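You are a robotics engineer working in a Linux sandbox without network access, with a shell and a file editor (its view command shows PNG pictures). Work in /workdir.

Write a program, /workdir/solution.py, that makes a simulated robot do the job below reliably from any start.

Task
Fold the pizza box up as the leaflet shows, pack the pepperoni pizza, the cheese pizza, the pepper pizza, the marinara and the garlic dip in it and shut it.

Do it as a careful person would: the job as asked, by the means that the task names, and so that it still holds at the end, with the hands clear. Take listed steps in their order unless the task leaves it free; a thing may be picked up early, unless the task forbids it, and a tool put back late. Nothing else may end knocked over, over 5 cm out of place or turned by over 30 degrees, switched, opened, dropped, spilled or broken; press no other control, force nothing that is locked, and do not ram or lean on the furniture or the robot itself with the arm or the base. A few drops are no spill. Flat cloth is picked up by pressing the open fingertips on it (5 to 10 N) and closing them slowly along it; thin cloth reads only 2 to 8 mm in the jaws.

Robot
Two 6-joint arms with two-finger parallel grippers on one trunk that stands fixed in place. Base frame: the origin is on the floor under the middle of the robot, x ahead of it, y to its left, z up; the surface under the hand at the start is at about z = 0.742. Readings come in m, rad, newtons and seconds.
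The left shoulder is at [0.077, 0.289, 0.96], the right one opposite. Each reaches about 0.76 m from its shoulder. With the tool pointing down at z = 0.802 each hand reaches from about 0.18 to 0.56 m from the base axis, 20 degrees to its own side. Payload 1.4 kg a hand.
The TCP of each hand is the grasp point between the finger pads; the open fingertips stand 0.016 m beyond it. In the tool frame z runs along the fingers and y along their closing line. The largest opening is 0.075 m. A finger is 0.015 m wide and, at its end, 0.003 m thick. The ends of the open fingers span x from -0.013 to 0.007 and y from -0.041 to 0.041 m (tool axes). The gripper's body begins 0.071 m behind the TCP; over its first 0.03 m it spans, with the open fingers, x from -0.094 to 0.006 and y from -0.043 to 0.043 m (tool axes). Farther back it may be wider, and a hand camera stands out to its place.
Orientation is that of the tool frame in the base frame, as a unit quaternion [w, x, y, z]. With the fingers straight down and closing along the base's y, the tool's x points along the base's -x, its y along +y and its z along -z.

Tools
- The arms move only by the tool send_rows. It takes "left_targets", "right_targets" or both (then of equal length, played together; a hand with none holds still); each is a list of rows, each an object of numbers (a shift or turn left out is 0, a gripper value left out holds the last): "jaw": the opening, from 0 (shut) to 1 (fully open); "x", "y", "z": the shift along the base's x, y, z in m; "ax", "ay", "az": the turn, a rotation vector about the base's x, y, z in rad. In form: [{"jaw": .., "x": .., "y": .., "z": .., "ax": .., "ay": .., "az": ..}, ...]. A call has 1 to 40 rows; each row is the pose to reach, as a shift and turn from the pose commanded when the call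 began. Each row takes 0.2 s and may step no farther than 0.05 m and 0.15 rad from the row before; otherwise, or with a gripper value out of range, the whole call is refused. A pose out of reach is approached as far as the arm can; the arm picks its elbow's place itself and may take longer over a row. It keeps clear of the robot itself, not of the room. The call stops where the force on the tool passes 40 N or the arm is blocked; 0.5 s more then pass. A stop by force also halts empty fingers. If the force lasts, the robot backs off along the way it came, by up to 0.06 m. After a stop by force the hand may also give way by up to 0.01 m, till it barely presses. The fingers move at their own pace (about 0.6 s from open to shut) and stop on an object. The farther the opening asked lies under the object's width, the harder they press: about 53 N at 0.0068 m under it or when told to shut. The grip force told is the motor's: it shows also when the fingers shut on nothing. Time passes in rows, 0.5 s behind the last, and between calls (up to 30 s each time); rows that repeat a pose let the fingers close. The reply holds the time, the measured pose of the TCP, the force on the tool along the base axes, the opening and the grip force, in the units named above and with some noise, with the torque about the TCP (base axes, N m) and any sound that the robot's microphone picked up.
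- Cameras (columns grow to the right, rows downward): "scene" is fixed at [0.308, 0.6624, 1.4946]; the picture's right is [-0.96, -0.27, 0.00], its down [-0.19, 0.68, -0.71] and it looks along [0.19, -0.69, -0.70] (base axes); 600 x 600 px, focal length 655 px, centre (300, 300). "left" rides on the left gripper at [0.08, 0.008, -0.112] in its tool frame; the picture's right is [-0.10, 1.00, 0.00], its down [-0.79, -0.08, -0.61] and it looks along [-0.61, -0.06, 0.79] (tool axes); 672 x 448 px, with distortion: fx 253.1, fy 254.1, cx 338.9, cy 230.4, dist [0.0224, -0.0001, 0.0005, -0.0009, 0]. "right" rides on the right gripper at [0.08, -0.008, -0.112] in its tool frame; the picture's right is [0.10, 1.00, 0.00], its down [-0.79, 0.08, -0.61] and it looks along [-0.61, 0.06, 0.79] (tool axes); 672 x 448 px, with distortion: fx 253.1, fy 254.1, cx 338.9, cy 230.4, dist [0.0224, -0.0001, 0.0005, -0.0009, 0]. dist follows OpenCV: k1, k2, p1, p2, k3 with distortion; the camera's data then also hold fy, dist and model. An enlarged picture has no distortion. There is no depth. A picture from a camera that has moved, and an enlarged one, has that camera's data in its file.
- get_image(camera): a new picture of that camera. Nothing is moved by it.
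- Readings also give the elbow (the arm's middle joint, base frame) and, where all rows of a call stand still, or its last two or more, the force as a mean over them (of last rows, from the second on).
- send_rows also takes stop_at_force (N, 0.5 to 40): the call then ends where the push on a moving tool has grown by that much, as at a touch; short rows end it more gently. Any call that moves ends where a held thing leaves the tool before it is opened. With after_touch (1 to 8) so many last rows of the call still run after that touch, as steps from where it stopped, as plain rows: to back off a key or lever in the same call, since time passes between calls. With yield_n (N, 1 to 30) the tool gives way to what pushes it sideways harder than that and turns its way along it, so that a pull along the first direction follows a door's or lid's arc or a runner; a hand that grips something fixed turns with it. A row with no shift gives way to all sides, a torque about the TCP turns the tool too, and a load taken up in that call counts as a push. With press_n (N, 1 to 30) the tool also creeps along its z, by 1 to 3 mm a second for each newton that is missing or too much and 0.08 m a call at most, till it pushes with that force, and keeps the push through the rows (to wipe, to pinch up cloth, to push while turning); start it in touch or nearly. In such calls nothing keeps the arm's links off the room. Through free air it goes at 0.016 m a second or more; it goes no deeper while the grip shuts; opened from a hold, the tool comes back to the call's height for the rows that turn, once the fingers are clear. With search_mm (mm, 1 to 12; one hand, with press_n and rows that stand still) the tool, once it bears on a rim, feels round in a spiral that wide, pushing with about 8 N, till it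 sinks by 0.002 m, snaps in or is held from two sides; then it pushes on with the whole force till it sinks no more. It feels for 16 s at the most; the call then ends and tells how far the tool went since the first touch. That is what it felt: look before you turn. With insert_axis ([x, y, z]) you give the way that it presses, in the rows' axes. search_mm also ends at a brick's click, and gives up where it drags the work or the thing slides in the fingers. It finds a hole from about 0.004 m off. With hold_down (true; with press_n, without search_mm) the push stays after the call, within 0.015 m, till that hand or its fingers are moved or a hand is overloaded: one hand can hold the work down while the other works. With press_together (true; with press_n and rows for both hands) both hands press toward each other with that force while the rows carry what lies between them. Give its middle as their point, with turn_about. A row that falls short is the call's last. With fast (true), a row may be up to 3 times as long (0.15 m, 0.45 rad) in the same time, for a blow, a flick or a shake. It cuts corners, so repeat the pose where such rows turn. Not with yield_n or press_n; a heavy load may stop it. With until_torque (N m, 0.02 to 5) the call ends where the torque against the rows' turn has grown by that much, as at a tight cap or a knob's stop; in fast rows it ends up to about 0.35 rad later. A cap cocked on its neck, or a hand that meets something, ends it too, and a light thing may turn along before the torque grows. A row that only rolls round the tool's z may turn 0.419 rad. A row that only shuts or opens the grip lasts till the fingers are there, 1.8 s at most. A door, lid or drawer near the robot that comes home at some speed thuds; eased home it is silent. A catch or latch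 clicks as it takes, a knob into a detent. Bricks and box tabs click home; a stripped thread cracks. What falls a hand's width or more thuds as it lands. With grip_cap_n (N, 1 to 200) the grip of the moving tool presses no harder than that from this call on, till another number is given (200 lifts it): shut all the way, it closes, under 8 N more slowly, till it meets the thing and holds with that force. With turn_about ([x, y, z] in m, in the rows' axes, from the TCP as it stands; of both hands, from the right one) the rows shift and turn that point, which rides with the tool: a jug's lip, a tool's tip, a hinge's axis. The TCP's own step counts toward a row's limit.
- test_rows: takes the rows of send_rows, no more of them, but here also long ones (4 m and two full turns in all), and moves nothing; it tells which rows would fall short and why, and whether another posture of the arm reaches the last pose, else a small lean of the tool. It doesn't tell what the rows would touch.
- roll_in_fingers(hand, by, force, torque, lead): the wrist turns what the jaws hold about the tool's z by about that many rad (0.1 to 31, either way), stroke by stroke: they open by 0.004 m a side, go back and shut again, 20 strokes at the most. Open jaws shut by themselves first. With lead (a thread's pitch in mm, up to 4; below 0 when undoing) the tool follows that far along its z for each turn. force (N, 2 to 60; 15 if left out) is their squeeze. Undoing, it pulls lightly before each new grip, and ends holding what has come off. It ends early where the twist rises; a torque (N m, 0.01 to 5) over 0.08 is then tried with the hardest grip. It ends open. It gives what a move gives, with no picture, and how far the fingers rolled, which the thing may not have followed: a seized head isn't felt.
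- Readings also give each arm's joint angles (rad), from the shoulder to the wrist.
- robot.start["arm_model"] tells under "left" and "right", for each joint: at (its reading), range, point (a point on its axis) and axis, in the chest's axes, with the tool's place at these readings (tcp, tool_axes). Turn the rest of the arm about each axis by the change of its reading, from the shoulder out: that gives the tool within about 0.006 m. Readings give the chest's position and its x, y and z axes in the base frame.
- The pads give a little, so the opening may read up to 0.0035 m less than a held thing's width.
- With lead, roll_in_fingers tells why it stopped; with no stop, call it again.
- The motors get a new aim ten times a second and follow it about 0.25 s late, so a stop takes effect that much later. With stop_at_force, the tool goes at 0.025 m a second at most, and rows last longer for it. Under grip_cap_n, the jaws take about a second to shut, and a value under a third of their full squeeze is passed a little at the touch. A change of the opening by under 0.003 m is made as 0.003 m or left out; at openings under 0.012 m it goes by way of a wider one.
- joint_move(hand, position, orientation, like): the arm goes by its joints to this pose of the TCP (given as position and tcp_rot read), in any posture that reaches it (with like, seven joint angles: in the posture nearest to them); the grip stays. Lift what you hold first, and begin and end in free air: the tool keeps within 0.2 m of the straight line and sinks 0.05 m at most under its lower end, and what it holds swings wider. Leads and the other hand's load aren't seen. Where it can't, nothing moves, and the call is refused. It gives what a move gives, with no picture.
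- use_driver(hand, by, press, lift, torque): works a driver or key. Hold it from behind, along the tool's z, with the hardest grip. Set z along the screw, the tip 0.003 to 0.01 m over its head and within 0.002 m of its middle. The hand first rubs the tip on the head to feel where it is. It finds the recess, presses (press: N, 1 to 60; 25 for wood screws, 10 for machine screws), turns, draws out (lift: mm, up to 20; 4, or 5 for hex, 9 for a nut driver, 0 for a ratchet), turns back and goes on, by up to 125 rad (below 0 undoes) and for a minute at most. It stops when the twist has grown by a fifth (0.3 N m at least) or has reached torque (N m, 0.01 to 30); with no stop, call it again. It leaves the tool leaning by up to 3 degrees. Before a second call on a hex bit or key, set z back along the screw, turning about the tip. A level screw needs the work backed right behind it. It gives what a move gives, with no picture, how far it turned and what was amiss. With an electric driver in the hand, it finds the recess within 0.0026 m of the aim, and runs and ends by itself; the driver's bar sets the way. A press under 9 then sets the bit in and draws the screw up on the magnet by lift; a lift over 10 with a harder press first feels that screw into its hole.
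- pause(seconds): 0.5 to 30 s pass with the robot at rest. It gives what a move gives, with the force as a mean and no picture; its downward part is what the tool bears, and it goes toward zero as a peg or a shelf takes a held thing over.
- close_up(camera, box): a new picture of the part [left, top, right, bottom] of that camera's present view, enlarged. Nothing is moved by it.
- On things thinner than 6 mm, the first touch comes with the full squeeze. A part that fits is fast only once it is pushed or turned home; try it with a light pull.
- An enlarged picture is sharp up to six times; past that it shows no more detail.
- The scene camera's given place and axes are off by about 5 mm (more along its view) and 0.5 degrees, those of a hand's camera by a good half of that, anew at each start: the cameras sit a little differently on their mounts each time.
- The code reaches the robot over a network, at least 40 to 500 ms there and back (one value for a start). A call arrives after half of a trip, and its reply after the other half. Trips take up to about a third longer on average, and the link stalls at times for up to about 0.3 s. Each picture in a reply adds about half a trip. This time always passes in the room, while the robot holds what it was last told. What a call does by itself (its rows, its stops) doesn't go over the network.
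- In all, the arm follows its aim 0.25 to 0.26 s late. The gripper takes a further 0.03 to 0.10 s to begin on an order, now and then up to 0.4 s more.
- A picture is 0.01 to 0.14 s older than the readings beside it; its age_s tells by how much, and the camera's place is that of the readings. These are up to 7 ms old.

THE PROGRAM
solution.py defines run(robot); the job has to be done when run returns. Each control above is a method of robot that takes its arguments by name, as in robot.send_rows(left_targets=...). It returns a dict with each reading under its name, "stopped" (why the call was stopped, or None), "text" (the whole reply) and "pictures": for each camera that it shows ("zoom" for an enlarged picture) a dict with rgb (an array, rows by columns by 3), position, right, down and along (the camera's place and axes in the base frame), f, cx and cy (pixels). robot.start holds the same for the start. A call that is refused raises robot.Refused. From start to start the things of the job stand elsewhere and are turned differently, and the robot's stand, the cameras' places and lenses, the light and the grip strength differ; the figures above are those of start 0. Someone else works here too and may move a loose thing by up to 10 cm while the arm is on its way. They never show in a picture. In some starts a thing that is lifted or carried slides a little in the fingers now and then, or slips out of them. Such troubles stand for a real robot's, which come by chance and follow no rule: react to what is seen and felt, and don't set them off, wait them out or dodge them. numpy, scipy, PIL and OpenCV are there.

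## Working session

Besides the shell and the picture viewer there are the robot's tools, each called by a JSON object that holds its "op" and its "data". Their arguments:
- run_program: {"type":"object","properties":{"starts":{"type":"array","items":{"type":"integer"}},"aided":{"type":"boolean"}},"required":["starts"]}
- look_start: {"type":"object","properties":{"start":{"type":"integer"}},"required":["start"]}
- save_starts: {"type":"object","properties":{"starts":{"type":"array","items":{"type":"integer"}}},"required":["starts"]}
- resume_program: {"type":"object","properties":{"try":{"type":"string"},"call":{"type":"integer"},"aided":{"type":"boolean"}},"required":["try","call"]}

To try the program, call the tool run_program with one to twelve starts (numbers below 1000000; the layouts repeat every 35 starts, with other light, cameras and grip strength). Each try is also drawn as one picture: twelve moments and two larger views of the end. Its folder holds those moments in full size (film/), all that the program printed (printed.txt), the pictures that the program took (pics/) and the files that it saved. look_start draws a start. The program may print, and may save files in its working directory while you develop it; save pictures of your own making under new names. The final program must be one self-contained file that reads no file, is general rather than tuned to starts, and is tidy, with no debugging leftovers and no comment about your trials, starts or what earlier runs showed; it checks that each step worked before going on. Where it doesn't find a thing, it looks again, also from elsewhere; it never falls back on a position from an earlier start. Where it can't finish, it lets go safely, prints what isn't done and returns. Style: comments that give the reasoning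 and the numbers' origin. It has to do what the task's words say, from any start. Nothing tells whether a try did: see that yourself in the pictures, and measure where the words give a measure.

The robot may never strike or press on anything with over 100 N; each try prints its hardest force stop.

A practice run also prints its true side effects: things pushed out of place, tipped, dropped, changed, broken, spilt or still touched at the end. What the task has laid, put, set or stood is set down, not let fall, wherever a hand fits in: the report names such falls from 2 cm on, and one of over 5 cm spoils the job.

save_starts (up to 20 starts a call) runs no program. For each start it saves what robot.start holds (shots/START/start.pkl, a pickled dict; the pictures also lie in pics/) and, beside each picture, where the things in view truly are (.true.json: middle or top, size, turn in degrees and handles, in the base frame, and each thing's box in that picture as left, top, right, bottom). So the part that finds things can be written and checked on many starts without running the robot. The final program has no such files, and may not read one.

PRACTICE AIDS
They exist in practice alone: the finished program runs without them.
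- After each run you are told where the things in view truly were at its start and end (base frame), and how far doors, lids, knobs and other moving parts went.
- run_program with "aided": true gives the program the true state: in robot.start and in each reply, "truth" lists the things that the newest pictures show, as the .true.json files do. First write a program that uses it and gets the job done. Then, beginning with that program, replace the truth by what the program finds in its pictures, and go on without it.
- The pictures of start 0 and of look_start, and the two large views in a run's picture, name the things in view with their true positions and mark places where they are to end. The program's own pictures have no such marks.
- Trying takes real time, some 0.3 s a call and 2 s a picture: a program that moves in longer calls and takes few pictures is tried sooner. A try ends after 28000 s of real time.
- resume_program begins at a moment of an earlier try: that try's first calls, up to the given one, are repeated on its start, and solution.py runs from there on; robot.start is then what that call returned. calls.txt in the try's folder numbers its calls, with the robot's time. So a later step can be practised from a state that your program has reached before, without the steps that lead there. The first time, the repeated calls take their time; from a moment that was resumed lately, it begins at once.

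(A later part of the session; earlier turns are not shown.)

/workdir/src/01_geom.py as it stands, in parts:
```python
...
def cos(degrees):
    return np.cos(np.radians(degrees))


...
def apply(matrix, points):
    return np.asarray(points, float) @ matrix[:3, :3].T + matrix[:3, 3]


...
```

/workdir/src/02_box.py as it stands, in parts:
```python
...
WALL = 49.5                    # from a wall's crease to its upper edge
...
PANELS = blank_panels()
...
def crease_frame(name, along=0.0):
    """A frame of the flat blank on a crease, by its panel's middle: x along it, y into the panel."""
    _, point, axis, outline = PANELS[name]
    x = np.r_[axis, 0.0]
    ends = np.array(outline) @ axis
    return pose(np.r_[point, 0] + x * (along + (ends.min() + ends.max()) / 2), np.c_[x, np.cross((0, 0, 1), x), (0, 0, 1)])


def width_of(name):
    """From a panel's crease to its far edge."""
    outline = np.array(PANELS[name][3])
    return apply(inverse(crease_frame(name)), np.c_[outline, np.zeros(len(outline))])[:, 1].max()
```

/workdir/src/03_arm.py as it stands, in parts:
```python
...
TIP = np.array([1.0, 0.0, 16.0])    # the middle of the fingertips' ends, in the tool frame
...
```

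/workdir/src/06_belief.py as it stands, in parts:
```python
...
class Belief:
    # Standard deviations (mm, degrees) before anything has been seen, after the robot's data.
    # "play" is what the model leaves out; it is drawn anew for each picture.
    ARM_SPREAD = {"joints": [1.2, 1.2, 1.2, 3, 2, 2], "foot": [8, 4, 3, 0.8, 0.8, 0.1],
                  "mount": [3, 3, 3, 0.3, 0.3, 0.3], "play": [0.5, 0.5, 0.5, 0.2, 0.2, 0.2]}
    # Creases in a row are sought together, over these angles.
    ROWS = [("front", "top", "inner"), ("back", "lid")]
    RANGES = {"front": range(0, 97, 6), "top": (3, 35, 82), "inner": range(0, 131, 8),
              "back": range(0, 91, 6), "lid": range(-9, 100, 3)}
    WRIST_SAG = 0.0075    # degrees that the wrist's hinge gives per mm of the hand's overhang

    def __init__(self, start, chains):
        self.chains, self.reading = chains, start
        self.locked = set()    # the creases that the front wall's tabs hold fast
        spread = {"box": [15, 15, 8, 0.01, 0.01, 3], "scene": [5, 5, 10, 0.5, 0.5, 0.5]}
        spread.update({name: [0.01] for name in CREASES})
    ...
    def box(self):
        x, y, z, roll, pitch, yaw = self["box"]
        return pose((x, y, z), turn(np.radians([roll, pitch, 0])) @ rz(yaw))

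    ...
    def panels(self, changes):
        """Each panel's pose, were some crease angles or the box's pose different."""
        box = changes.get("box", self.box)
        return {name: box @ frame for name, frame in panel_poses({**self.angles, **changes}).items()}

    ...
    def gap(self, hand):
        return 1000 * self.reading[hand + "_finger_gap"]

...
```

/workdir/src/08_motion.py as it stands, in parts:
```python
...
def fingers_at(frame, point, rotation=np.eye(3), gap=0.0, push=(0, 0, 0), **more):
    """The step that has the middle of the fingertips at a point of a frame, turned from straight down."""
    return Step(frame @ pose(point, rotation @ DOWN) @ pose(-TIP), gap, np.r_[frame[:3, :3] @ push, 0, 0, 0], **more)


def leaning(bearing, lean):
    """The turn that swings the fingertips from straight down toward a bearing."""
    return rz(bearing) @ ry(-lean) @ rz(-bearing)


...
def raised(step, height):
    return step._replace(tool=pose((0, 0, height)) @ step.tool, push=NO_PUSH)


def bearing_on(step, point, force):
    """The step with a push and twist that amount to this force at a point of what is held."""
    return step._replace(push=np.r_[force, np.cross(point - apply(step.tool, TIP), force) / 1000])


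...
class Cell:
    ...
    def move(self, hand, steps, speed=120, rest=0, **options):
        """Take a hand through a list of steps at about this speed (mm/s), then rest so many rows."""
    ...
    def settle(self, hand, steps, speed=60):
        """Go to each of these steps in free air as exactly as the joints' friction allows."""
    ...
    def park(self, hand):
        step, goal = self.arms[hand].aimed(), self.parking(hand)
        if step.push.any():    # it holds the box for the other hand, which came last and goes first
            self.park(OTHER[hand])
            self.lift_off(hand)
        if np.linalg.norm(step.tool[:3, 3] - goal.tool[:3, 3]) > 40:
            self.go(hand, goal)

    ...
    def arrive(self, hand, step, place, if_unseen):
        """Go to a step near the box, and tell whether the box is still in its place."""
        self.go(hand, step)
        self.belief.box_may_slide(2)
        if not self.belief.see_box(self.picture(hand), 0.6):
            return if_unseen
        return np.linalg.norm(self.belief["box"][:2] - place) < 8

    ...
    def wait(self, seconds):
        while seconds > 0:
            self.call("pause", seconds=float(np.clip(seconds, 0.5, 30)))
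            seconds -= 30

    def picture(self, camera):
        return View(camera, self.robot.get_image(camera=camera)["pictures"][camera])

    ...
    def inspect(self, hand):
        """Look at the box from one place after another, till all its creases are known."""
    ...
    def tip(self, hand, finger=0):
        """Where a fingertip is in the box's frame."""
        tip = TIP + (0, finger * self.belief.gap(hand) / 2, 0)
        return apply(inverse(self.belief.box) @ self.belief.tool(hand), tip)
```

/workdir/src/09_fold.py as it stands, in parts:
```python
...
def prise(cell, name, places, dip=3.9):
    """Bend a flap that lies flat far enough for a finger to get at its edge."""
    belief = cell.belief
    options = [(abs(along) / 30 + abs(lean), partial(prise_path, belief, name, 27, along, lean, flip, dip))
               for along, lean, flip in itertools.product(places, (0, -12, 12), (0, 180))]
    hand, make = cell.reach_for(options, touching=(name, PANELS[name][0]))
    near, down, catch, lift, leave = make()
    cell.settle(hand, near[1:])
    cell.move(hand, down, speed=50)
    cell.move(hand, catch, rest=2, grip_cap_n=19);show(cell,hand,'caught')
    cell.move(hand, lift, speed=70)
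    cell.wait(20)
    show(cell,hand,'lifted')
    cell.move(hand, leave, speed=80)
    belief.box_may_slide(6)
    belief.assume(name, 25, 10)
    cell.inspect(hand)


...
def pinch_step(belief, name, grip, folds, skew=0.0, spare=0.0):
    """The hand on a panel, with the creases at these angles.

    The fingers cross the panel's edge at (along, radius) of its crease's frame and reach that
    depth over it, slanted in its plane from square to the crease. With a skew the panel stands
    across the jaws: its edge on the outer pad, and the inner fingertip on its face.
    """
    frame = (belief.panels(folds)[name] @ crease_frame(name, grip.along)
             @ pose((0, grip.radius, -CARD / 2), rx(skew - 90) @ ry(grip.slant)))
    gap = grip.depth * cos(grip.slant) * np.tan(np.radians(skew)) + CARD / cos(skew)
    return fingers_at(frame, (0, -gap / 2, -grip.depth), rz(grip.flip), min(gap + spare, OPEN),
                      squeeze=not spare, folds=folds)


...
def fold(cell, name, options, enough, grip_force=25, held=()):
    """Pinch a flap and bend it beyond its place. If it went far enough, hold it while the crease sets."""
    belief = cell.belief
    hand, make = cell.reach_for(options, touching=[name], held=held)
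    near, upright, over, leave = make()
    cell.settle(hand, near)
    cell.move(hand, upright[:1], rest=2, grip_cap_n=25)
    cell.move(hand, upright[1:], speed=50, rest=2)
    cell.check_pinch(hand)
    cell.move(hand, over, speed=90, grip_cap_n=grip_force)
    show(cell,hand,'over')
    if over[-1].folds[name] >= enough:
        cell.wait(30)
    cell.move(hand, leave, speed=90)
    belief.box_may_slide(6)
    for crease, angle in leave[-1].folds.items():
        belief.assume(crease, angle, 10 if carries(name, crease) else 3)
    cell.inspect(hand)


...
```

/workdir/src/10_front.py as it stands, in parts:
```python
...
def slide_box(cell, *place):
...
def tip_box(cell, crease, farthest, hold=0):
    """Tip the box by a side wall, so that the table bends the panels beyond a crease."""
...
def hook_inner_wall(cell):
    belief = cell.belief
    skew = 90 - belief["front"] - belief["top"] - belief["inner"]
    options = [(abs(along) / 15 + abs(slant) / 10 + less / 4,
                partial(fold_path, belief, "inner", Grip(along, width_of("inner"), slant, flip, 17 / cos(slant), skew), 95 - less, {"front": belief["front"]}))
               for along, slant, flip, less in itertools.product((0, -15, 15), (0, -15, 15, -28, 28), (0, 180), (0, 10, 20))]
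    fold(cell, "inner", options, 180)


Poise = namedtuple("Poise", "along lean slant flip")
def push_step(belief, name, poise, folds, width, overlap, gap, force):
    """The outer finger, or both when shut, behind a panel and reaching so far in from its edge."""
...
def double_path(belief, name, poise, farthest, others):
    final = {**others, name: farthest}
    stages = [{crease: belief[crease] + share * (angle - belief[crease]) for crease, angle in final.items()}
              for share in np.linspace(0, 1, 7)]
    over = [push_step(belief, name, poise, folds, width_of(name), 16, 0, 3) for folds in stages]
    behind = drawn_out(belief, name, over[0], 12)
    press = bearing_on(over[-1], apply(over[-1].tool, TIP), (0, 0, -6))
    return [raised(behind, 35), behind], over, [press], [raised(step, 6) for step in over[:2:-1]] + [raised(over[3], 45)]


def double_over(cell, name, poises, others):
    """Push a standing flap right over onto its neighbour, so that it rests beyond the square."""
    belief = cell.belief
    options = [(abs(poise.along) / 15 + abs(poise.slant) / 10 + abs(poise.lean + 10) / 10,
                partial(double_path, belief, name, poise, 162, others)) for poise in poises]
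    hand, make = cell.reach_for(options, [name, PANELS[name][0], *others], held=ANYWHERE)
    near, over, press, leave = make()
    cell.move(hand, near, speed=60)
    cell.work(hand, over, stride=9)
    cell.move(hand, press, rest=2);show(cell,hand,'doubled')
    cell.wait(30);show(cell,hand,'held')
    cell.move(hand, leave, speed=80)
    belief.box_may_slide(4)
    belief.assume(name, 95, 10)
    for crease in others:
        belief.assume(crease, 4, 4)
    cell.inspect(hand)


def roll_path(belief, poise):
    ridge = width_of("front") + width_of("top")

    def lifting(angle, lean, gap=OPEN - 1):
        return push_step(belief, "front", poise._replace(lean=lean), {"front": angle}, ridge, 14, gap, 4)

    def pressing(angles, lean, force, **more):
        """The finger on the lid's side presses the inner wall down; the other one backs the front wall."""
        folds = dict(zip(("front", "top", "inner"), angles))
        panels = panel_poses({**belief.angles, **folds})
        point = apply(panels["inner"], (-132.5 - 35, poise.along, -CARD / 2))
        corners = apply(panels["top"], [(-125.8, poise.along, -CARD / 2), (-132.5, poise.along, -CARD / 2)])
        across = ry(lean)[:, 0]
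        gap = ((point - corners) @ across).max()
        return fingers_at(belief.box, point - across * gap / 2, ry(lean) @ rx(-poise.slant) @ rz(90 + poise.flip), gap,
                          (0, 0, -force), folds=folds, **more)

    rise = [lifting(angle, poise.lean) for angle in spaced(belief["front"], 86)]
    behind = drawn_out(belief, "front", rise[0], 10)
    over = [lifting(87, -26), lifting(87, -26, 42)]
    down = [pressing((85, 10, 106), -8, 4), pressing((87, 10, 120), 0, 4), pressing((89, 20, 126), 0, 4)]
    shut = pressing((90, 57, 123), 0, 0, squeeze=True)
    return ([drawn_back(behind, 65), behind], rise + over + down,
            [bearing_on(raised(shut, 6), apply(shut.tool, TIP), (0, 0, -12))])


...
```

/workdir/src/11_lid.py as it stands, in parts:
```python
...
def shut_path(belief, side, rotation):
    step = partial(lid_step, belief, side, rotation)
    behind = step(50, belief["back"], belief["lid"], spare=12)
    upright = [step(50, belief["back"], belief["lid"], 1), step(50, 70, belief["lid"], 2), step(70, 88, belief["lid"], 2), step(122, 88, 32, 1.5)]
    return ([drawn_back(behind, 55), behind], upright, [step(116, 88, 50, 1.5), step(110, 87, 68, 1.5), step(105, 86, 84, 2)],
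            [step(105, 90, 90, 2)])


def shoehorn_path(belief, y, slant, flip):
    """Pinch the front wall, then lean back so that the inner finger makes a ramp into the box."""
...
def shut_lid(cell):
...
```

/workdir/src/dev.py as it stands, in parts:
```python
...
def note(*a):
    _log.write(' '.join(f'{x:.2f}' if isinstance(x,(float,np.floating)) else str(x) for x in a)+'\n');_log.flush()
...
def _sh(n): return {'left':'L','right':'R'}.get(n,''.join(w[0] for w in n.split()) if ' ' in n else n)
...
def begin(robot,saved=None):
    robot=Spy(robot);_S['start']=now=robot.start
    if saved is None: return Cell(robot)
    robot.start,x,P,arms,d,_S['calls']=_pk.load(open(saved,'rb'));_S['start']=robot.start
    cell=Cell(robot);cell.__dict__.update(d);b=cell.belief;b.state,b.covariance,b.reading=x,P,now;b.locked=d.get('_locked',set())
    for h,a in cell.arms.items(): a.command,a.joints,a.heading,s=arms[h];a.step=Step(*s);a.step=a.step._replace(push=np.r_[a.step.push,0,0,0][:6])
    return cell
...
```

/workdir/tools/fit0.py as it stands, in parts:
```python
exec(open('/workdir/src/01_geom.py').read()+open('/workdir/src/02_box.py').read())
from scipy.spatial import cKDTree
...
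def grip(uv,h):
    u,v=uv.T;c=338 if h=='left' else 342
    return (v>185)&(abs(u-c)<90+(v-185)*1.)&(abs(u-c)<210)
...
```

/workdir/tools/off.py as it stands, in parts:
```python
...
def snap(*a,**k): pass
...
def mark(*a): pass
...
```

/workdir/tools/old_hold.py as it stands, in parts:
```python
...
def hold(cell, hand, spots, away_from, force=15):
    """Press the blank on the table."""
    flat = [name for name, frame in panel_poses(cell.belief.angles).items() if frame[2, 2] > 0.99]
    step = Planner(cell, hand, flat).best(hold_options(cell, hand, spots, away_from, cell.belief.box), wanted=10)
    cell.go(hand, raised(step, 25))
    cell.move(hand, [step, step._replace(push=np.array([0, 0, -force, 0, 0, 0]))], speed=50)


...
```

View /workdir/v/m.png

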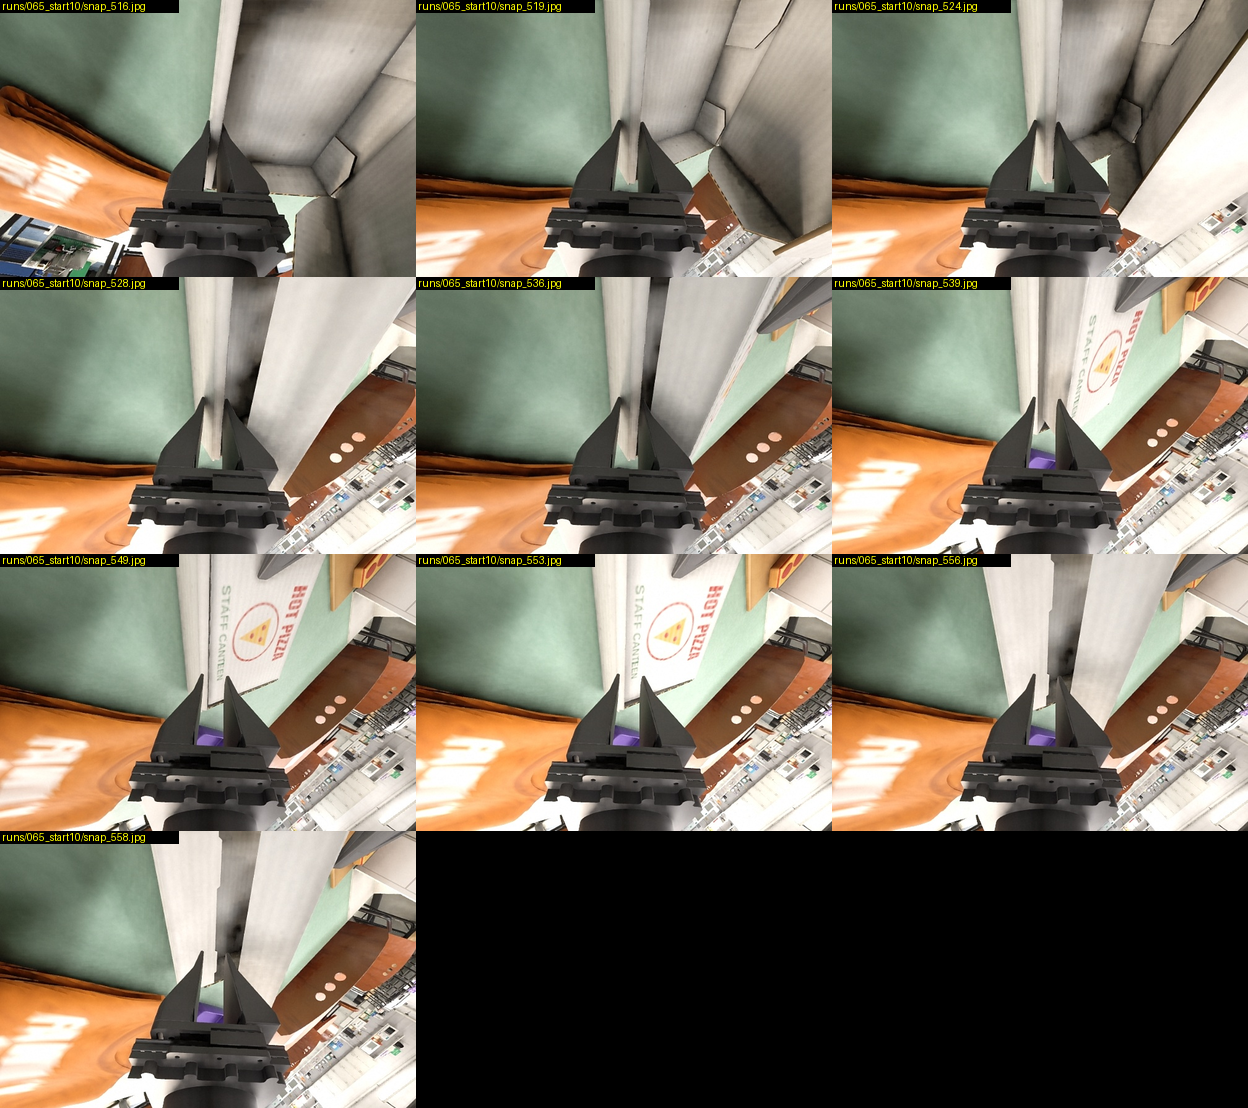

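```bash
cd /workdir
cp -r src /tmp/src_v7; mkdir -p old && cp -r src old/src_v7
python3 - <<'E'
s=open('src/02_box.py').read()
s=s.replace('''def width_of(name):
    """From a panel's crease to its far edge."""
    outline = np.array(PANELS[name][3])
''','''def leaf_of(name):
    """The panel by which a crease is bent: the top of the front wall is too narrow to hold."""
    return "inner" if name == "top" else name


def width_of(name):
    """From a crease to the far edge of its leaf."""
    outline = np.array(PANELS[leaf_of(name)][3])
''')
open('src/02_box.py','w').write(s)
s=open('src/06_belief.py').read()
s=s.replace('"top": (3, 35, 82), "inner": range(0, 131, 8)','"top": range(2, 107, 8), "inner": (2, 18, 54, 90)')
open('src/06_belief.py','w').write(s)
s=open('src/09_fold.py').read()
s=s.replace("touching=(name, PANELS[name][0]))","touching=(name, leaf_of(name), PANELS[name][0]))")
s=s.replace("touching=[name], held","touching=[name, leaf_of(name)], held")
s=s.replace("frame = (belief.panels(folds)[name] @ crease_frame(name, grip.along)","frame = (belief.panels(folds)[leaf_of(name)] @ crease_frame(leaf_of(name), grip.along)")
open('src/09_fold.py','w').write(s)
s=open('src/10_front.py').read()
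s=s.replace('''partial(fold_path, belief, "inner", Grip''','''partial(fold_path, belief, "top", Grip''').replace('fold(cell, "inner", options, 180)','fold(cell, "top", options, 180)')
s=s.replace("push_step(belief, name, poise, folds, width_of(name), 16, 0, 3)","push_step(belief, leaf_of(name), poise, folds, width_of(leaf_of(name)), 16, 0, 3)")
s=s.replace("[name, PANELS[name][0], *others]","[name, leaf_of(name), PANELS[name][0], *others]")
s=s.replace('''ridge = width_of("front") + width_of("top")''','''ridge, top = width_of("front") + 6.7 * cos(belief["top"]), np.clip(belief["top"], 15, 95)''')
s=s.replace("pressing((85, 10, 106), -8, 4), pressing((87, 10, 120), 0, 4), pressing((89, 20, 126), 0, 4)","pressing((85, top, 116 - top), -8, 4), pressing((87, top, 130 - top), 0, 4), pressing((89, top, 146 - top), 0, 4)")
s=s.replace("pressing((90, 57, 123), 0, 0, squeeze=True)","pressing((90, 90, 90), 0, 0, squeeze=True)").replace("raised(shut, 6)","raised(shut, 8)")
open('src/10_front.py','w').write(s)
E
cp runs/034_start10/mark_ears.pkl m.pkl
cat > exp.py <<'E'
@guarded
def run(robot):
    cell=begin(robot,'/workdir/m.pkl');b=cell.belief
    slide_box(cell,420)
    prise(cell,'top',(0,-15,15),4.1);mark(cell,'prised')
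    hook_inner_wall(cell);mark(cell,'hook')
    double_over(cell,'top',[Poise(*p) for p in itertools.product((0,-15,15),(0,-10,-20),(0,-15,15,-30,30),(0,180))],{'inner':8});mark(cell,'doubled')
    tip_box(cell,'front',70);mark(cell,'tipped')
E
./dry; ./mk
```

```text
Traceback (most recent call last):
Trouble: no arm can get there
  > room 12(J3@6) trunk 62@0 other 268@0 card 5@3 clutter 44@5 /7 cost 0
chose right 0.2 slide_path (left (35 50 0 0 25 0) (420 -159 737)) None
  > room 33(J3@9) trunk 18@4 other 346@2 card 4@8 clutter 49@7 /10 cost 14
chose right 13.5 prise_path (top 27 -15 -12 0 4) None
  > room 35(J3@8) trunk -4@14 other 272@14 card 3@1 clutter 70@13 /15 cost 376
```

{"op": "resume_program", "data": {"try": "034_start10", "call": 159, "aided": true}}

```text
start 10: the program ran to its end; ended at 705 s after 31 calls; force stops 0; side effects: pz box front is still touched; picture: runs/066_start10/film.png
truly, at the start (base frame, m): pizza box middle [0.381, -0.158, 0.737], turned -94.0 degrees; pepperoni pizza middle [0.582, 0.08, 0.753], turned -96.0 degrees; pizza box inside top [0.383, -0.158, 0.738], turned -94.0 degrees; cheese pizza middle [0.509, 0.088, 0.753], turned -94.0 degrees; pepper pizza middle [0.435, 0.096, 0.753], turned -97.0 degrees; marinara middle [0.368, 0.144, 0.754], turned -96.0 degrees; garlic dip middle [0.359, 0.065, 0.754], turned -96.0 degrees; orange t-shirt middle [0.399, 0.347, 0.762], its own corners (two of the hem, then the upper outer ends) [[0.416, 0.289, 0.741], [0.373, 0.32, 0.737], [0.434, 0.352, 0.736], [0.254, 0.362, 0.742]], the middle of its top edge [0.366, 0.391, 0.737], 20% lying open; pizza box left front ear middle [0.286, -0.036, 0.737], turned to -0.0 degrees (shut 90.0, open 0.0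); pizza box wall top middle [0.252, -0.15, 0.737], turned to -0.0 degrees (shut 90.0, open 0.0); pizza box front wall middle [0.28, -0.152, 0.737], turned to -0.0 degrees (shut 90.0, open 0.0); pizza box inner wall middle [0.225, -0.148, 0.737], turned to 0.0 degrees (shut 90.0, open 0.0); wooden serving board middle [0.468, 0.093, 0.739], turned -96.0 degrees; pizza box left side middle [0.388, -0.042, 0.737], turned to 0.0 degrees (shut 90.0, open 0.0); pizza box right front ear middle [0.271, -0.268, 0.737], turned to -0.0 degrees (shut 90.0, open 0.0); yo-yo middle [0.592, 0.209, 0.751], turned -96.0 degrees
truly, at the end (base frame, m): pizza box middle [0.415, -0.159, 0.737], turned -96.0 degrees; pepperoni pizza middle [0.582, 0.08, 0.753], turned -96.0 degrees; pizza box inside top [0.417, -0.159, 0.738], turned -96.0 degrees; cheese pizza middle [0.509, 0.088, 0.753], turned -94.0 degrees; pepper pizza middle [0.435, 0.096, 0.753], turned -97.0 degrees; pizza box front wall middle [0.315, -0.148, 0.737], turned to -0.0 degrees (shut 90.0, open 0.0); pizza box wall top middle [0.287, -0.145, 0.737], turned to 0.2 degrees (shut 90.0, open 0.0); pizza box inner wall middle [0.26, -0.142, 0.74], turned to 7.0 degrees (shut 90.0, open 0.0); pizza box left front ear middle [0.342, -0.086, 0.763], turned to 75.0 degrees (shut 90.0, open 0.0); pizza box right front ear middle [0.331, -0.213, 0.762], turned to 81.1 degrees (shut 90.0, open 0.0); pizza box left side middle [0.425, -0.067, 0.761], turned to 87.1 degrees (shut 90.0, open 0.0); pizza box right side middle [0.405, -0.251, 0.761], turned to 88.6 degrees (shut 90.0, open 0.0); folded orange t-shirt middle [0.282, -0.418, 0.766], turned -99.0 degrees; folded orange t-shirt middle [0.28, -0.427, 0.746], turned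 -100.0 degrees; pizza box left back ear middle [0.499, -0.102, 0.763], turned to 81.8 degrees (shut 90.0, open 0.0); pizza box right back ear middle [0.488, -0.233, 0.762], turned to 75.9 degrees (shut 90.0, open 0.0)
truly, parts that move: pizza box left front ear turns from 90 (shut) to 0 (open) degrees: -0 at the start, -47.9 to 127 on the way, 75 at the end; pizza box wall top turns from 90 (shut) to 0 (open) degrees: -0 at the start, -0.6 to 13.5 on the way, 0.2 at the end; pizza box front wall turns from 90 (shut) to 0 (open) degrees: -0 at the start, -0.5 to 0.7 on the way, -0 at the end; pizza box inner wall turns from 90 (shut) to 0 (open) degrees: 0 at the start, 0 to 21.8 on the way, 7 at the end; pizza box left side turns from 90 (shut) to 0 (open) degrees: 0 at the start, 0 to 153.1 on the way, 87.1 at the end; pizza box right front ear turns from 90 (shut) to 0 (open) degrees: -0 at the start, -39.7 to 136.8 on the way, 81.1 at the end; pizza box right side turns from 90 (shut) to 0 (open) degrees: 0 at the start, 0 to 150.9 on the way, 88.6 at the end; pizza box right back ear turns from 90 (shut) to 0 (open) degrees: 0 at the start, -40.2 to 128.3 on the way, 75.9 at the end
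```

```bash
cd /workdir && ./last
```

```text
runs/066_start10
chose right 0.2 slide_path (left (35 50 0 0 25 0) (420 -159 737)) None
  look 161_right q=0.94 E dbox=[-1.9  2.9  0.4  0.1] T L=88 lbe=82 lfe=75 rbe=76 box=(383 -160 737 y-4 t0)
#165 work [0. 0. 0.] r tip [71.  92.6 24.4] err [-2.1 -1.5 -0.1] rot [-0.3  0.1 -0.2] F [-2.3 -0.8  0.8] gap 2.1/53 T L=87 box=(420 -160 737 y-3 t0)
  look 168_right q=0.97  T R=89 rfe=82 box=(421 -161 737 y-3 t0)
chose right 13.5 prise_path (top 27 -15 -12 0 4) None
  TEXT right hand out of reach, approached as far as the arm can: row 5 (row 5: the arm would meet the robot's body; short by 0.009 m and 0.035 rad)
#173 caught r tip [-149.1  -20.1   -0.3] err [-4.4 -5.1 -0.4] rot [-1.   1.8 -0.4] F [-8.5 -0.1 33.2] gap 62.8/8 T box=(420 -161 737 y-3 t0)
#175 lifted r tip [-141.4  -17.8   11.7] err [-1.3 -2.8 -6.1] rot [-1.3  0.2 -0.2] F [-7.4 -1.5 23.1] gap 50.3/8 T inner=22 top=12 box=(423 -162 737 y-4 t0)
  look 178_right q=0.97  T rfe=81 box=(442 -157 737 y-5 t0)
MARK prised call 179 t 675.40
chose left 26.2 fold_path (top (0 47 28 180 19 83) 95 {front:0}) None
  look 182_left q=0.88 E top=8(0) inner=0(8) T inner=8 top=0
Traceback (most recent call last):
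  File "solution.py", line 1741, in run
    try: f(robot)
         ~^^^^^^^
  File "solution.py", line 1764, in run
    hook_inner_wall(cell);mark(cell,'hook')
    ~~~~~~~~~~~~~~~^^^^^^
  File "solution.py", line 1451, in hook_inner_wall
    fold(cell, "top", options, 180)
    ~~~~^^^^^^^^^^^^^^^^^^^^^^^^^^^
  File "solution.py", line 1336, in fold
    cell.check_pinch(hand)
    ~~~~~~~~~~~~~~~~^^^^^^
  File "solution.py", line 1170, in check_pinch
    raise Trouble(f"the {hand} hand has missed the card")
<run_path>.Trouble: the left hand has missed the card

0
```

```bash
cd /workdir
cp -r src old/src_topfirst; cp old/src_v7/* src/
cp runs/065_start10/mark_upright.pkl m.pkl
cat > exp.py <<'E'
def T(cell,t):
    cell.picture('right');T=_S['truth'];note(t,f"gap {cell.belief.gap('right'):.1f}",' '.join(f"{_sh(k)}={T[k]['now']}" for k in('front','top','inner','left','right','left front ear','right front ear','back','lid') if k in T),T['pizza box']['tilt'],cell.belief.reading['right_ft_force'])
@guarded
def run(robot):
    cell=begin(robot,'/workdir/m.pkl');b=cell.belief;h='right'
    T(cell,'start')
    near,pinch,ramp,out=shoehorn_path(b,-20,0,180)
    n2,up,_,_=shut_path(b,1,leaning(-90,62))
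    cell.move('left',[raised(s,0) for s in up[::-1]]+n2[::-1],speed=60);T(cell,'lid back')
    cell.move(h,[near[1]],rest=3);T(cell,'opened')
    cell.move(h,[near[0]])
    def press(forces):
        s=fingers_at(b.box,(-70.5,0,WALL+4))
        cell.move(h,[raised(s,25)]);cell.settle(h,[raised(s,4)])
        for f in forces:
            cell.move(h,[bearing_on(s,apply(s.tool,TIP),b.box[:3,:3]@(0.15,0,-1)*f)],speed=40,rest=8);T(cell,f'press {f} {cell.tip(h)}')
        cell.wait(30)
        cell.move(h,[raised(s,4),raised(s,25)]);T(cell,'released')
    press((8,16,24,35))
    cell.move(h,near[:1]);cell.settle(h,near)
    for cap in(15,30,53):
        cell.move(h,pinch,rest=5,grip_cap_n=cap);T(cell,f'pinch {cap}')
        cell.move(h,[near[1]],rest=3);T(cell,'opened')
E
./mk
```

```text
(no output)
```

{"op": "resume_program", "data": {"try": "065_start10", "call": 517, "aided": true}}

```text
start 10: the program ran to its end; ended at 1650 s after 34 calls; force stops 1, the hardest at 44 N; side effects: pz box inner is still touched; picture: runs/067_start10/film.png
truly, at the start (base frame, m): pizza box middle [0.381, -0.158, 0.737], turned -94.0 degrees; pepperoni pizza middle [0.582, 0.08, 0.753], turned -96.0 degrees; pizza box inside top [0.383, -0.158, 0.738], turned -94.0 degrees; cheese pizza middle [0.509, 0.088, 0.753], turned -94.0 degrees; pepper pizza middle [0.435, 0.096, 0.753], turned -97.0 degrees; marinara middle [0.368, 0.144, 0.754], turned -96.0 degrees; garlic dip middle [0.359, 0.065, 0.754], turned -96.0 degrees; orange t-shirt middle [0.399, 0.347, 0.762], its own corners (two of the hem, then the upper outer ends) [[0.416, 0.289, 0.741], [0.373, 0.32, 0.737], [0.434, 0.352, 0.736], [0.254, 0.362, 0.742]], the middle of its top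 edge [0.366, 0.391, 0.737], 20% lying open; pizza box left front ear middle [0.286, -0.036, 0.737], turned to -0.0 degrees (shut 90.0, open 0.0); pizza box wall top middle [0.252, -0.15, 0.737], turned to -0.0 degrees (shut 90.0, open 0.0); pizza box front wall middle [0.28, -0.152, 0.737], turned to -0.0 degrees (shut 90.0, open 0.0); pizza box inner wall middle [0.225, -0.148, 0.737], turned to 0.0 degrees (shut 90.0, open 0.0); wooden serving board middle [0.468, 0.093, 0.739], turned -96.0 degrees; pizza box left side middle [0.388, -0.042, 0.737], turned to 0.0 degrees (shut 90.0, open 0.0); pizza box right front ear middle [0.271, -0.268, 0.737], turned to -0.0 degrees (shut 90.0, open 0.0); yo-yo middle [0.592, 0.209, 0.751], turned -96.0 degrees
truly, at the end (base frame, m): pizza box middle [0.422, -0.153, 0.737], turned -50.0 degrees; pepperoni pizza middle [0.582, 0.08, 0.753], turned -96.0 degrees; pizza box inside top [0.423, -0.151, 0.738], turned -50.0 degrees; cheese pizza middle [0.509, 0.088, 0.753], turned -94.0 degrees; pepper pizza middle [0.435, 0.096, 0.753], turned -97.0 degrees; pizza box inner wall middle [0.359, -0.204, 0.785], turned to 79.8 degrees (shut 90.0, open 0.0); pizza box wall top middle [0.34, -0.22, 0.78], turned to 42.4 degrees (shut 90.0, open 0.0); pizza box left lid wing middle [0.478, 0.006, 0.84], turned to 92.2 degrees (shut 90.0, open 0.0); pizza box front wall middle [0.351, -0.211, 0.757], turned to 53.5 degrees (shut 90.0, open 0.0); wooden serving board middle [0.468, 0.093, 0.739], turned -96.0 degrees; pizza box lid middle [0.543, -0.052, 0.826], turned to 11.0 degrees (shut 90.0, open 0.0); pizza box left back ear middle [0.439, -0.056, 0.761], turned to 86.9 degrees (shut 90.0, open 0.0); pizza box right side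 middle [0.48, -0.223, 0.761], turned to 90.3 degrees (shut 90.0, open 0.0); pizza box lid flap middle [0.564, -0.035, 0.894], turned to 90.6 degrees (shut 90.0, open 0.0); pizza box left side middle [0.363, -0.082, 0.761], turned to 90.6 degrees (shut 90.0, open 0.0); pizza box back wall middle [0.495, -0.092, 0.753], turned to 41.3 degrees (shut 90.0, open 0.0)
truly, parts that move: pizza box left front ear turns from 90 (shut) to 0 (open) degrees: -0 at the start, -0 to 89 on the way, 89 at the end; pizza box wall top turns from 90 (shut) to 0 (open) degrees: -0 at the start, -0 to 72.2 on the way, 42.4 at the end; pizza box front wall turns from 90 (shut) to 0 (open) degrees: -0 at the start, -0 to 90.3 on the way, 53.5 at the end; pizza box inner wall turns from 90 (shut) to 0 (open) degrees: 0 at the start, 0 to 108.3 on the way, 79.8 at the end; pizza box left side turns from 90 (shut) to 0 (open) degrees: 0 at the start, 0 to 90.7 on the way, 90.6 at the end; pizza box right front ear turns from 90 (shut) to 0 (open) degrees: -0 at the start, -0 to 89.9 on the way, 89.8 at the end; pizza box left lid wing turns from 90 (shut) to 0 (open) degrees: 92.3 at the start, 92.2 to 92.3 on the way, 92.2 at the end; pizza box lid flap turns from 90 (shut) to 0 (open) degrees: 90.8 at the start, 90.6 to 90.8 on the way, 90.6 at the end
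```

```bash
cd /workdir && ./last
```

```text
runs/067_start10
start gap 8.7 front=90.2 top=71.8 inner=108.3 L=88.6 R=88.4 back=90.5 lid=26.4 0 [0.1, -0.1, 2.1]
lid back gap 8.7 front=90.1 top=71.8 inner=108.3 L=88.6 R=88.4 back=44.3 lid=11.7 0 [0.8, -0.1, 1.2]
opened gap 29.7 front=87.4 top=53.1 inner=98.1 L=88.5 R=88.4 lid=11.6 0 [-0.7, 0.1, 1.1]
press 8 [-61.9  -0.9  51.6] gap 0.0 front=52.8 top=39.8 inner=80.4 L=88.7 lfe=86.9 lid=11.1 0 [-0.3, 1.0, 2.1]
press 16 [-58.5  -0.2  49.3] gap 0.0 front=55.9 top=41.0 inner=80.9 L=90.1 lid=11.1 0 [-0.5, -0.9, 10.7]
press 24 [-58.4  -0.1  48.2] gap 0.0 front=55.9 top=41.0 inner=80.9 L=90.1 lid=11.1 0 [-1.0, -1.1, 17.5]
press 35 [-58.    0.   47.3] gap 0.0 front=56.1 top=41.1 inner=80.9 L=90.2 lid=11.1 0 [-1.9, -0.8, 29.8]
released gap 0.0 front=52.2 top=41.1 inner=80.7 L=90.7 lid=11.1 0 [-0.2, -0.2, -1.3]
  TEXT stopped in row 3 (right hand): the force on the tool passed its limit at 44 N (the readings are from after the stop); the commanded pose is now the measured one
Traceback (most recent call last):
  File "solution.py", line 1736, in run
    try: f(robot)
         ~^^^^^^^
  File "solution.py", line 1775, in run
    cell.move(h,pinch,rest=5,grip_cap_n=cap);T(cell,f'pinch {cap}')
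    ~~~~~~~~~^^^^^^^^^^^^^^^^^^^^^^^^^^^^^^^
  File "solution.py", line 1032, in move
    raise Trouble(reply["stopped"])
<run_path>.Trouble: stopped in row 3 (right hand): the force on the tool passed its limit at 44 N (the readings are from after the stop); the commanded pose is now the measured one

0
```

```bash
cd /workdir && cp runs/046_start10/mark_front.pkl m.pkl
cat > exp.py <<'E'
def T(cell,t,h='right'):
    cell.picture(h);T=_S['truth'];note(t,f"gap {cell.belief.gap(h):.1f}",' '.join(f"{_sh(k)}={T[k]['now']}" for k in('front','top','inner','left','right','left front ear','right front ear','back','lid') if k in T),T['pizza box']['tilt'],cell.belief.reading[h+'_ft_force'])
@guarded
def run(robot):
    cell=begin(robot,'/workdir/m.pkl');b=cell.belief;h='right'
    b.locked={"front","top","inner","left","right","left front ear","right front ear"}
    cell.inspect(h)
    T(cell,'start')
    cell.arrive(h,shoehorn_path(b,0,0,0)[0][0],b['box'][:2],True)
    near,pinch,ramp,out=shoehorn_path(b,0,0,0)
    def press(forces):
        s=fingers_at(b.box,(-70.5,0,WALL+4))
        cell.move(h,[raised(s,25)]);cell.settle(h,[raised(s,4)])
        for f in forces:
            cell.move(h,[bearing_on(s,apply(s.tool,TIP),b.box[:3,:3]@(0.15,0,-1)*f)],speed=40,rest=8);T(cell,f'press {f} {cell.tip(h)}')
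        cell.wait(30)
        cell.move(h,[raised(s,4),raised(s,25)]);T(cell,'released')
    press((8,24,35))
    cell.move(h,near[:1]);cell.settle(h,near)
    for cap in(8,15,30,53):
        cell.move(h,pinch,rest=5,grip_cap_n=cap);T(cell,f'pinch {cap}')
        cell.move(h,[near[1]],rest=3);T(cell,'opened')
E
./mk
```

```text
(no output)
```

{"op": "resume_program", "data": {"try": "046_start10", "call": 304, "aided": true}}

```text
start 10: the program ran to its end; ended at 973 s after 39 calls; force stops 0; side effects: none; picture: runs/068_start10/film.png
truly, at the start (base frame, m): pizza box middle [0.381, -0.158, 0.737], turned -94.0 degrees; pepperoni pizza middle [0.582, 0.08, 0.753], turned -96.0 degrees; pizza box inside top [0.383, -0.158, 0.738], turned -94.0 degrees; cheese pizza middle [0.509, 0.088, 0.753], turned -94.0 degrees; pepper pizza middle [0.435, 0.096, 0.753], turned -97.0 degrees; marinara middle [0.368, 0.144, 0.754], turned -96.0 degrees; garlic dip middle [0.359, 0.065, 0.754], turned -96.0 degrees; orange t-shirt middle [0.399, 0.347, 0.762], its own corners (two of the hem, then the upper outer ends) [[0.416, 0.289, 0.741], [0.373, 0.32, 0.737], [0.434, 0.352, 0.736], [0.254, 0.362, 0.742]], the middle of its top edge [0.366, 0.391, 0.737], 20% lying open; pizza box left front ear middle [0.286, -0.036, 0.737], turned to -0.0 degrees (shut 90.0, open 0.0); pizza box wall top middle [0.252, -0.15, 0.737], turned to -0.0 degrees (shut 90.0, open 0.0); pizza box front wall middle [0.28, -0.152, 0.737], turned to -0.0 degrees (shut 90.0, open 0.0); pizza box inner wall middle [0.225, -0.148, 0.737], turned to 0.0 degrees (shut 90.0, open 0.0); wooden serving board middle [0.468, 0.093, 0.739], turned -96.0 degrees; pizza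 box left side middle [0.388, -0.042, 0.737], turned to 0.0 degrees (shut 90.0, open 0.0); pizza box right front ear middle [0.271, -0.268, 0.737], turned to -0.0 degrees (shut 90.0, open 0.0); yo-yo middle [0.592, 0.209, 0.751], turned -96.0 degrees
truly, at the end (base frame, m): pizza box middle [0.415, -0.163, 0.737], turned -94.0 degrees; pepperoni pizza middle [0.582, 0.08, 0.753], turned -96.0 degrees; pizza box inside top [0.416, -0.163, 0.738], turned -94.0 degrees; cheese pizza middle [0.509, 0.088, 0.753], turned -94.0 degrees; pepper pizza middle [0.435, 0.096, 0.753], turned -97.0 degrees; garlic dip middle [0.359, 0.065, 0.754], turned -96.0 degrees; pizza box wall top middle [0.341, -0.158, 0.787], turned to 76.7 degrees (shut 90.0, open 0.0); pizza box inner wall middle [0.345, -0.158, 0.763], turned to 102.3 degrees (shut 90.0, open 0.0); pizza box front wall middle [0.338, -0.158, 0.761], turned to 89.6 degrees (shut 90.0, open 0.0); pizza box left front ear middle [0.346, -0.095, 0.762], turned to 89.6 degrees (shut 90.0, open 0.0); pizza box left side middle [0.421, -0.071, 0.761], turned to 89.2 degrees (shut 90.0, open 0.0); pizza box right side middle [0.409, -0.254, 0.761], turned to 89.2 degrees (shut 90.0, open 0.0); pizza box left back ear middle [0.496, -0.103, 0.762], turned to 81.6 degrees (shut 90.0, open 0.0); pizza box right back ear middle [0.49, -0.233, 0.762], turned to 75.8 degrees (shut 90.0, open 0.0); pizza box back wall middle [0.516, -0.17, 0.737], turned to 0.0 degrees (shut 90.0, open 0.0); orange t-shirt middle [0.399, 0.347, 0.762], its own corners (two of the hem, then the upper outer ends) [[0.416, 0.289, 0.741], [0.373, 0.32, 0.737], [0.434, 0.352, 0.736], [0.254, 0.362, 0.742]], the middle of its top edge [0.366, 0.391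, 0.737], 20% lying open
truly, parts that move: pizza box left front ear turns from 90 (shut) to 0 (open) degrees: -0 at the start, -0 to 90 on the way, 89.6 at the end; pizza box wall top turns from 90 (shut) to 0 (open) degrees: -0 at the start, -0 to 88.5 on the way, 76.7 at the end; pizza box front wall turns from 90 (shut) to 0 (open) degrees: -0 at the start, -0 to 90.5 on the way, 89.6 at the end; pizza box inner wall turns from 90 (shut) to 0 (open) degrees: 0 at the start, 0 to 102.3 on the way, 102.3 at the end; pizza box left side turns from 90 (shut) to 0 (open) degrees: 0 at the start, 0 to 89.2 on the way, 89.2 at the end; pizza box right front ear turns from 90 (shut) to 0 (open) degrees: -0 at the start, -0 to 89.6 on the way, 89.6 at the end; pizza box left back ear turns from 90 (shut) to 0 (open) degrees: 81.7 at the start, 81.6 to 81.7 on the way, 81.6 at the end; pizza box right side turns from 90 (shut) to 0 (open) degrees: 89 at the start, 89 to 89.2 on the way, 89.2 at the end
```

```bash
cd /workdir && ./last; sed -n '/MARK lip/,/MARK tipped/p' runs/064_start10/log.txt | cut -c1-220
```

```text
runs/068_start10
  look 307_right q=0.96 E dbox=[-0.4  3.7 -0.2  0.3] T front=90 inner=97 L=89 lbe=82 R=89 rbe=76 top=82 box=(418 -163 737 y-4 t0)
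start gap 75.0 front=89.5 top=82.1 inner=97.0 L=89.0 R=89.0 back=-0.0 lid=0.0 0 [-0.4, -0.6, -0.6]
  look 310_right q=0.91  T lfe=90 rfe=90
press 8 [-68.9  -1.1  50.5] gap 0.0 front=89.5 top=82.1 inner=97.0 L=89.0 R=89.0 lfe=89.6 back=-0.0 0 [-1.5, 0.6, 7.3]
press 24 [-67.4  -1.4  48.8] gap 0.0 front=90.5 top=83.8 inner=96.7 L=89.0 R=89.0 lfe=90.0 back=-0.0 0 [-2.6, 1.1, 25.3]
press 35 [-67.1  -2.1  46.2] gap 0.0 front=90.5 top=88.5 inner=92.0 L=89.2 R=89.2 lfe=90.0 back=-0.0 0 [-2.6, 0.6, 32.0]
released gap 0.0 front=89.4 top=87.1 inner=92.1 L=89.2 R=89.2 lfe=89.6 0 [0.4, -0.6, 0.5]
pinch 8 gap 9.2 front=90.3 top=86.2 inner=94.4 L=89.2 R=89.2 lfe=89.8 back=-0.0 0 [-0.5, 0.0, 1.0]
opened gap 30.1 front=89.4 top=84.3 inner=94.8 L=89.2 R=89.2 lfe=89.6 back=-0.0 0 [0.6, -0.3, -0.7]
pinch 15 gap 9.0 front=90.0 top=83.6 inner=96.9 L=89.2 R=89.2 lfe=89.6 back=0.0 0 [0.8, 0.2, 1.5]
opened gap 30.0 front=89.5 top=81.8 inner=97.3 L=89.2 R=89.2 lfe=89.6 back=-0.0 0 [-0.9, -0.2, -0.1]
pinch 30 gap 8.9 front=90.1 top=81.0 inner=99.5 L=89.2 R=89.2 lfe=89.7 back=-0.0 0 [-1.1, -0.4, 2.7]
opened gap 29.8 front=89.5 top=79.3 inner=99.7 L=89.2 R=89.2 lfe=89.6 back=-0.0 0 [-0.2, -0.1, -0.5]
pinch 53 gap 8.7 front=90.3 top=78.3 inner=102.1 L=89.2 R=89.2 lfe=89.8 back=0.0 0 [-0.2, -0.6, 0.3]
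opened gap 29.7 front=89.6 top=76.7 inner=102.3 L=89.2 R=89.2 lfe=89.6 back=0.0 0 [1.0, 0.4, 0.2]
0
MARK lip call 405 t 1293.80
chose right 0.2 slide_path (left (35 50 0 0 25 0) (340 -154 737)) None
  look 407_right q=0.82/0.82lip E dbox=[-3.   2.4  0.1  0.6] T inner=97
#411 work [0. 0. 0.] r tip [133.   94.7  25.2] err [-1.   0.8  0.7] rot [0.2 0.1 0. ] F [-1.8 -0.4  0.6] gap 2.1/53 T box=(343 -153 737 y-3 t0)
  look 414_right q=0.90  T front=90
chose right 10.9 tip_path (left (35 50 -48 0 28 0) back 60) None
  look 416_right q=0.72  
#419 tipped r tip [110.7  99.6  65.5] err [18.   7.1 32.2] rot [ 1.6 -5.2 -0.7] F [-1.6 -1.1  9.8] gap 2.1/53 T back=23 inner=106 lid=32 rbe=78 top=73 box=(392 -150 825 y-3 t55)
  snap 420 T back=24
  look 424_right q=0.88 E top=83(72) inner=97(106) back=26(19) lid=0(10) dbox=[ 0.3 -0.2  0.2 -0.4] T back=19 lbe=82 lid=10 R=88 rbe=77 top=72 box=(348 -150 737 y-3 t0)
MARK tipped call 425 t 1369.80
```

```bash
cd /workdir
cp runs/065_start10/mark_slid.pkl m.pkl
cat > exp.py <<'E'
@guarded
def run(robot):
    cell=begin(robot,'/workdir/m.pkl');b=cell.belief;h='right'
    cell.park('left')
    cell.arrive(h,shoehorn_path(b,0,0,180)[0][0],b['box'][:2],True)
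    s=fingers_at(b.box,(-71.5,0,WALL+4))
    cell.move(h,[raised(s,25)]);cell.settle(h,[raised(s,4)])
    for f in (8,34):
        cell.move(h,[bearing_on(s,apply(s.tool,TIP),b.box[:3,:3]@(0.15,0,-1)*f)],speed=40,rest=8)
    snap(cell,cam=h)
    cell.wait(30)
    cell.move(h,[raised(s,4),raised(s,25)]);mark(cell,'repressed')
    shut_lid(cell)
E
./mk
```

```text
(no output)
```

{"op": "resume_program", "data": {"try": "065_start10", "call": 489, "aided": true}}

```text
start 10: the program ran to its end; ended at 1696 s after 88 calls; force stops 0; side effects: pz box lid is still touched; picture: runs/069_start10/film.png
truly, at the start (base frame, m): pizza box middle [0.381, -0.158, 0.737], turned -94.0 degrees; pepperoni pizza middle [0.582, 0.08, 0.753], turned -96.0 degrees; pizza box inside top [0.383, -0.158, 0.738], turned -94.0 degrees; cheese pizza middle [0.509, 0.088, 0.753], turned -94.0 degrees; pepper pizza middle [0.435, 0.096, 0.753], turned -97.0 degrees; marinara middle [0.368, 0.144, 0.754], turned -96.0 degrees; garlic dip middle [0.359, 0.065, 0.754], turned -96.0 degrees; orange t-shirt middle [0.399, 0.347, 0.762], its own corners (two of the hem, then the upper outer ends) [[0.416, 0.289, 0.741], [0.373, 0.32, 0.737], [0.434, 0.352, 0.736], [0.254, 0.362, 0.742]], the middle of its top edge [0.366, 0.391, 0.737], 20% lying open; pizza box left front ear middle [0.286, -0.036, 0.737], turned to -0.0 degrees (shut 90.0, open 0.0); pizza box wall top middle [0.252, -0.15, 0.737], turned to -0.0 degrees (shut 90.0, open 0.0); pizza box front wall middle [0.28, -0.152, 0.737], turned to -0.0 degrees (shut 90.0, open 0.0); pizza box inner wall middle [0.225, -0.148, 0.737], turned to 0.0 degrees (shut 90.0, open 0.0); wooden serving board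 middle [0.468, 0.093, 0.739], turned -96.0 degrees; pizza box left side middle [0.388, -0.042, 0.737], turned to 0.0 degrees (shut 90.0, open 0.0); pizza box right front ear middle [0.271, -0.268, 0.737], turned to -0.0 degrees (shut 90.0, open 0.0); yo-yo middle [0.592, 0.209, 0.751], turned -96.0 degrees
truly, at the end (base frame, m): pizza box middle [0.308, -0.224, 0.737], turned -18.0 degrees; pepperoni pizza middle [0.582, 0.08, 0.753], turned -96.0 degrees; pizza box inside top [0.308, -0.222, 0.738], turned -18.0 degrees; cheese pizza middle [0.509, 0.088, 0.753], turned -94.0 degrees; pepper pizza middle [0.435, 0.096, 0.753], turned -97.0 degrees; pizza box lid flap middle [0.337, -0.136, 0.936], turned to 44.0 degrees (shut 90.0, open 0.0); pizza box lid middle [0.341, -0.124, 0.85], turned to 31.4 degrees (shut 90.0, open 0.0); pizza box right lid wing middle [0.417, -0.169, 0.853], turned to 91.7 degrees (shut 90.0, open 0.0); pizza box wall top middle [0.285, -0.294, 0.786], turned to 82.7 degrees (shut 90.0, open 0.0); pizza box right side middle [0.395, -0.253, 0.761], turned to 89.1 degrees (shut 90.0, open 0.0); pizza box inner wall middle [0.286, -0.29, 0.763], turned to 96.4 degrees (shut 90.0, open 0.0); pizza box front wall middle [0.284, -0.297, 0.761], turned to 89.5 degrees (shut 90.0, open 0.0); pizza box right back ear middle [0.392, -0.173, 0.762], turned to 87.0 degrees (shut 90.0, open 0.0); pizza box back wall middle [0.336, -0.139, 0.758], turned to 57.1 degrees (shut 90.0, open 0.0); pizza box left front ear middle [0.225, -0.274, 0.762], turned to 89.6 degrees (shut 90.0, open 0.0); pizza box left back ear middle [0.27, -0.133, 0.762], turned to 87.0 degrees (shut 90.0, open 0.0)
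truly, parts that move: pizza box left front ear turns from 90 (shut) to 0 (open) degrees: -0 at the start, -0 to 90 on the way, 89.6 at the end; pizza box wall top turns from 90 (shut) to 0 (open) degrees: -0 at the start, -0 to 87.6 on the way, 82.7 at the end; pizza box front wall turns from 90 (shut) to 0 (open) degrees: -0 at the start, -0 to 90.6 on the way, 89.5 at the end; pizza box inner wall turns from 90 (shut) to 0 (open) degrees: 0 at the start, 0 to 106.6 on the way, 96.4 at the end; pizza box left side turns from 90 (shut) to 0 (open) degrees: 0 at the start, 0 to 89.2 on the way, 89.1 at the end; pizza box right front ear turns from 90 (shut) to 0 (open) degrees: -0 at the start, -0 to 89.9 on the way, 89.9 at the end; pizza box left lid wing turns from 90 (shut) to 0 (open) degrees: 92.3 at the start, 92.2 to 92.3 on the way, 92.2 at the end; pizza box lid flap turns from 90 (shut) to 0 (open) degrees: 90.8 at the start, 34.7 to 90.8 on the way, 44 at the end
```

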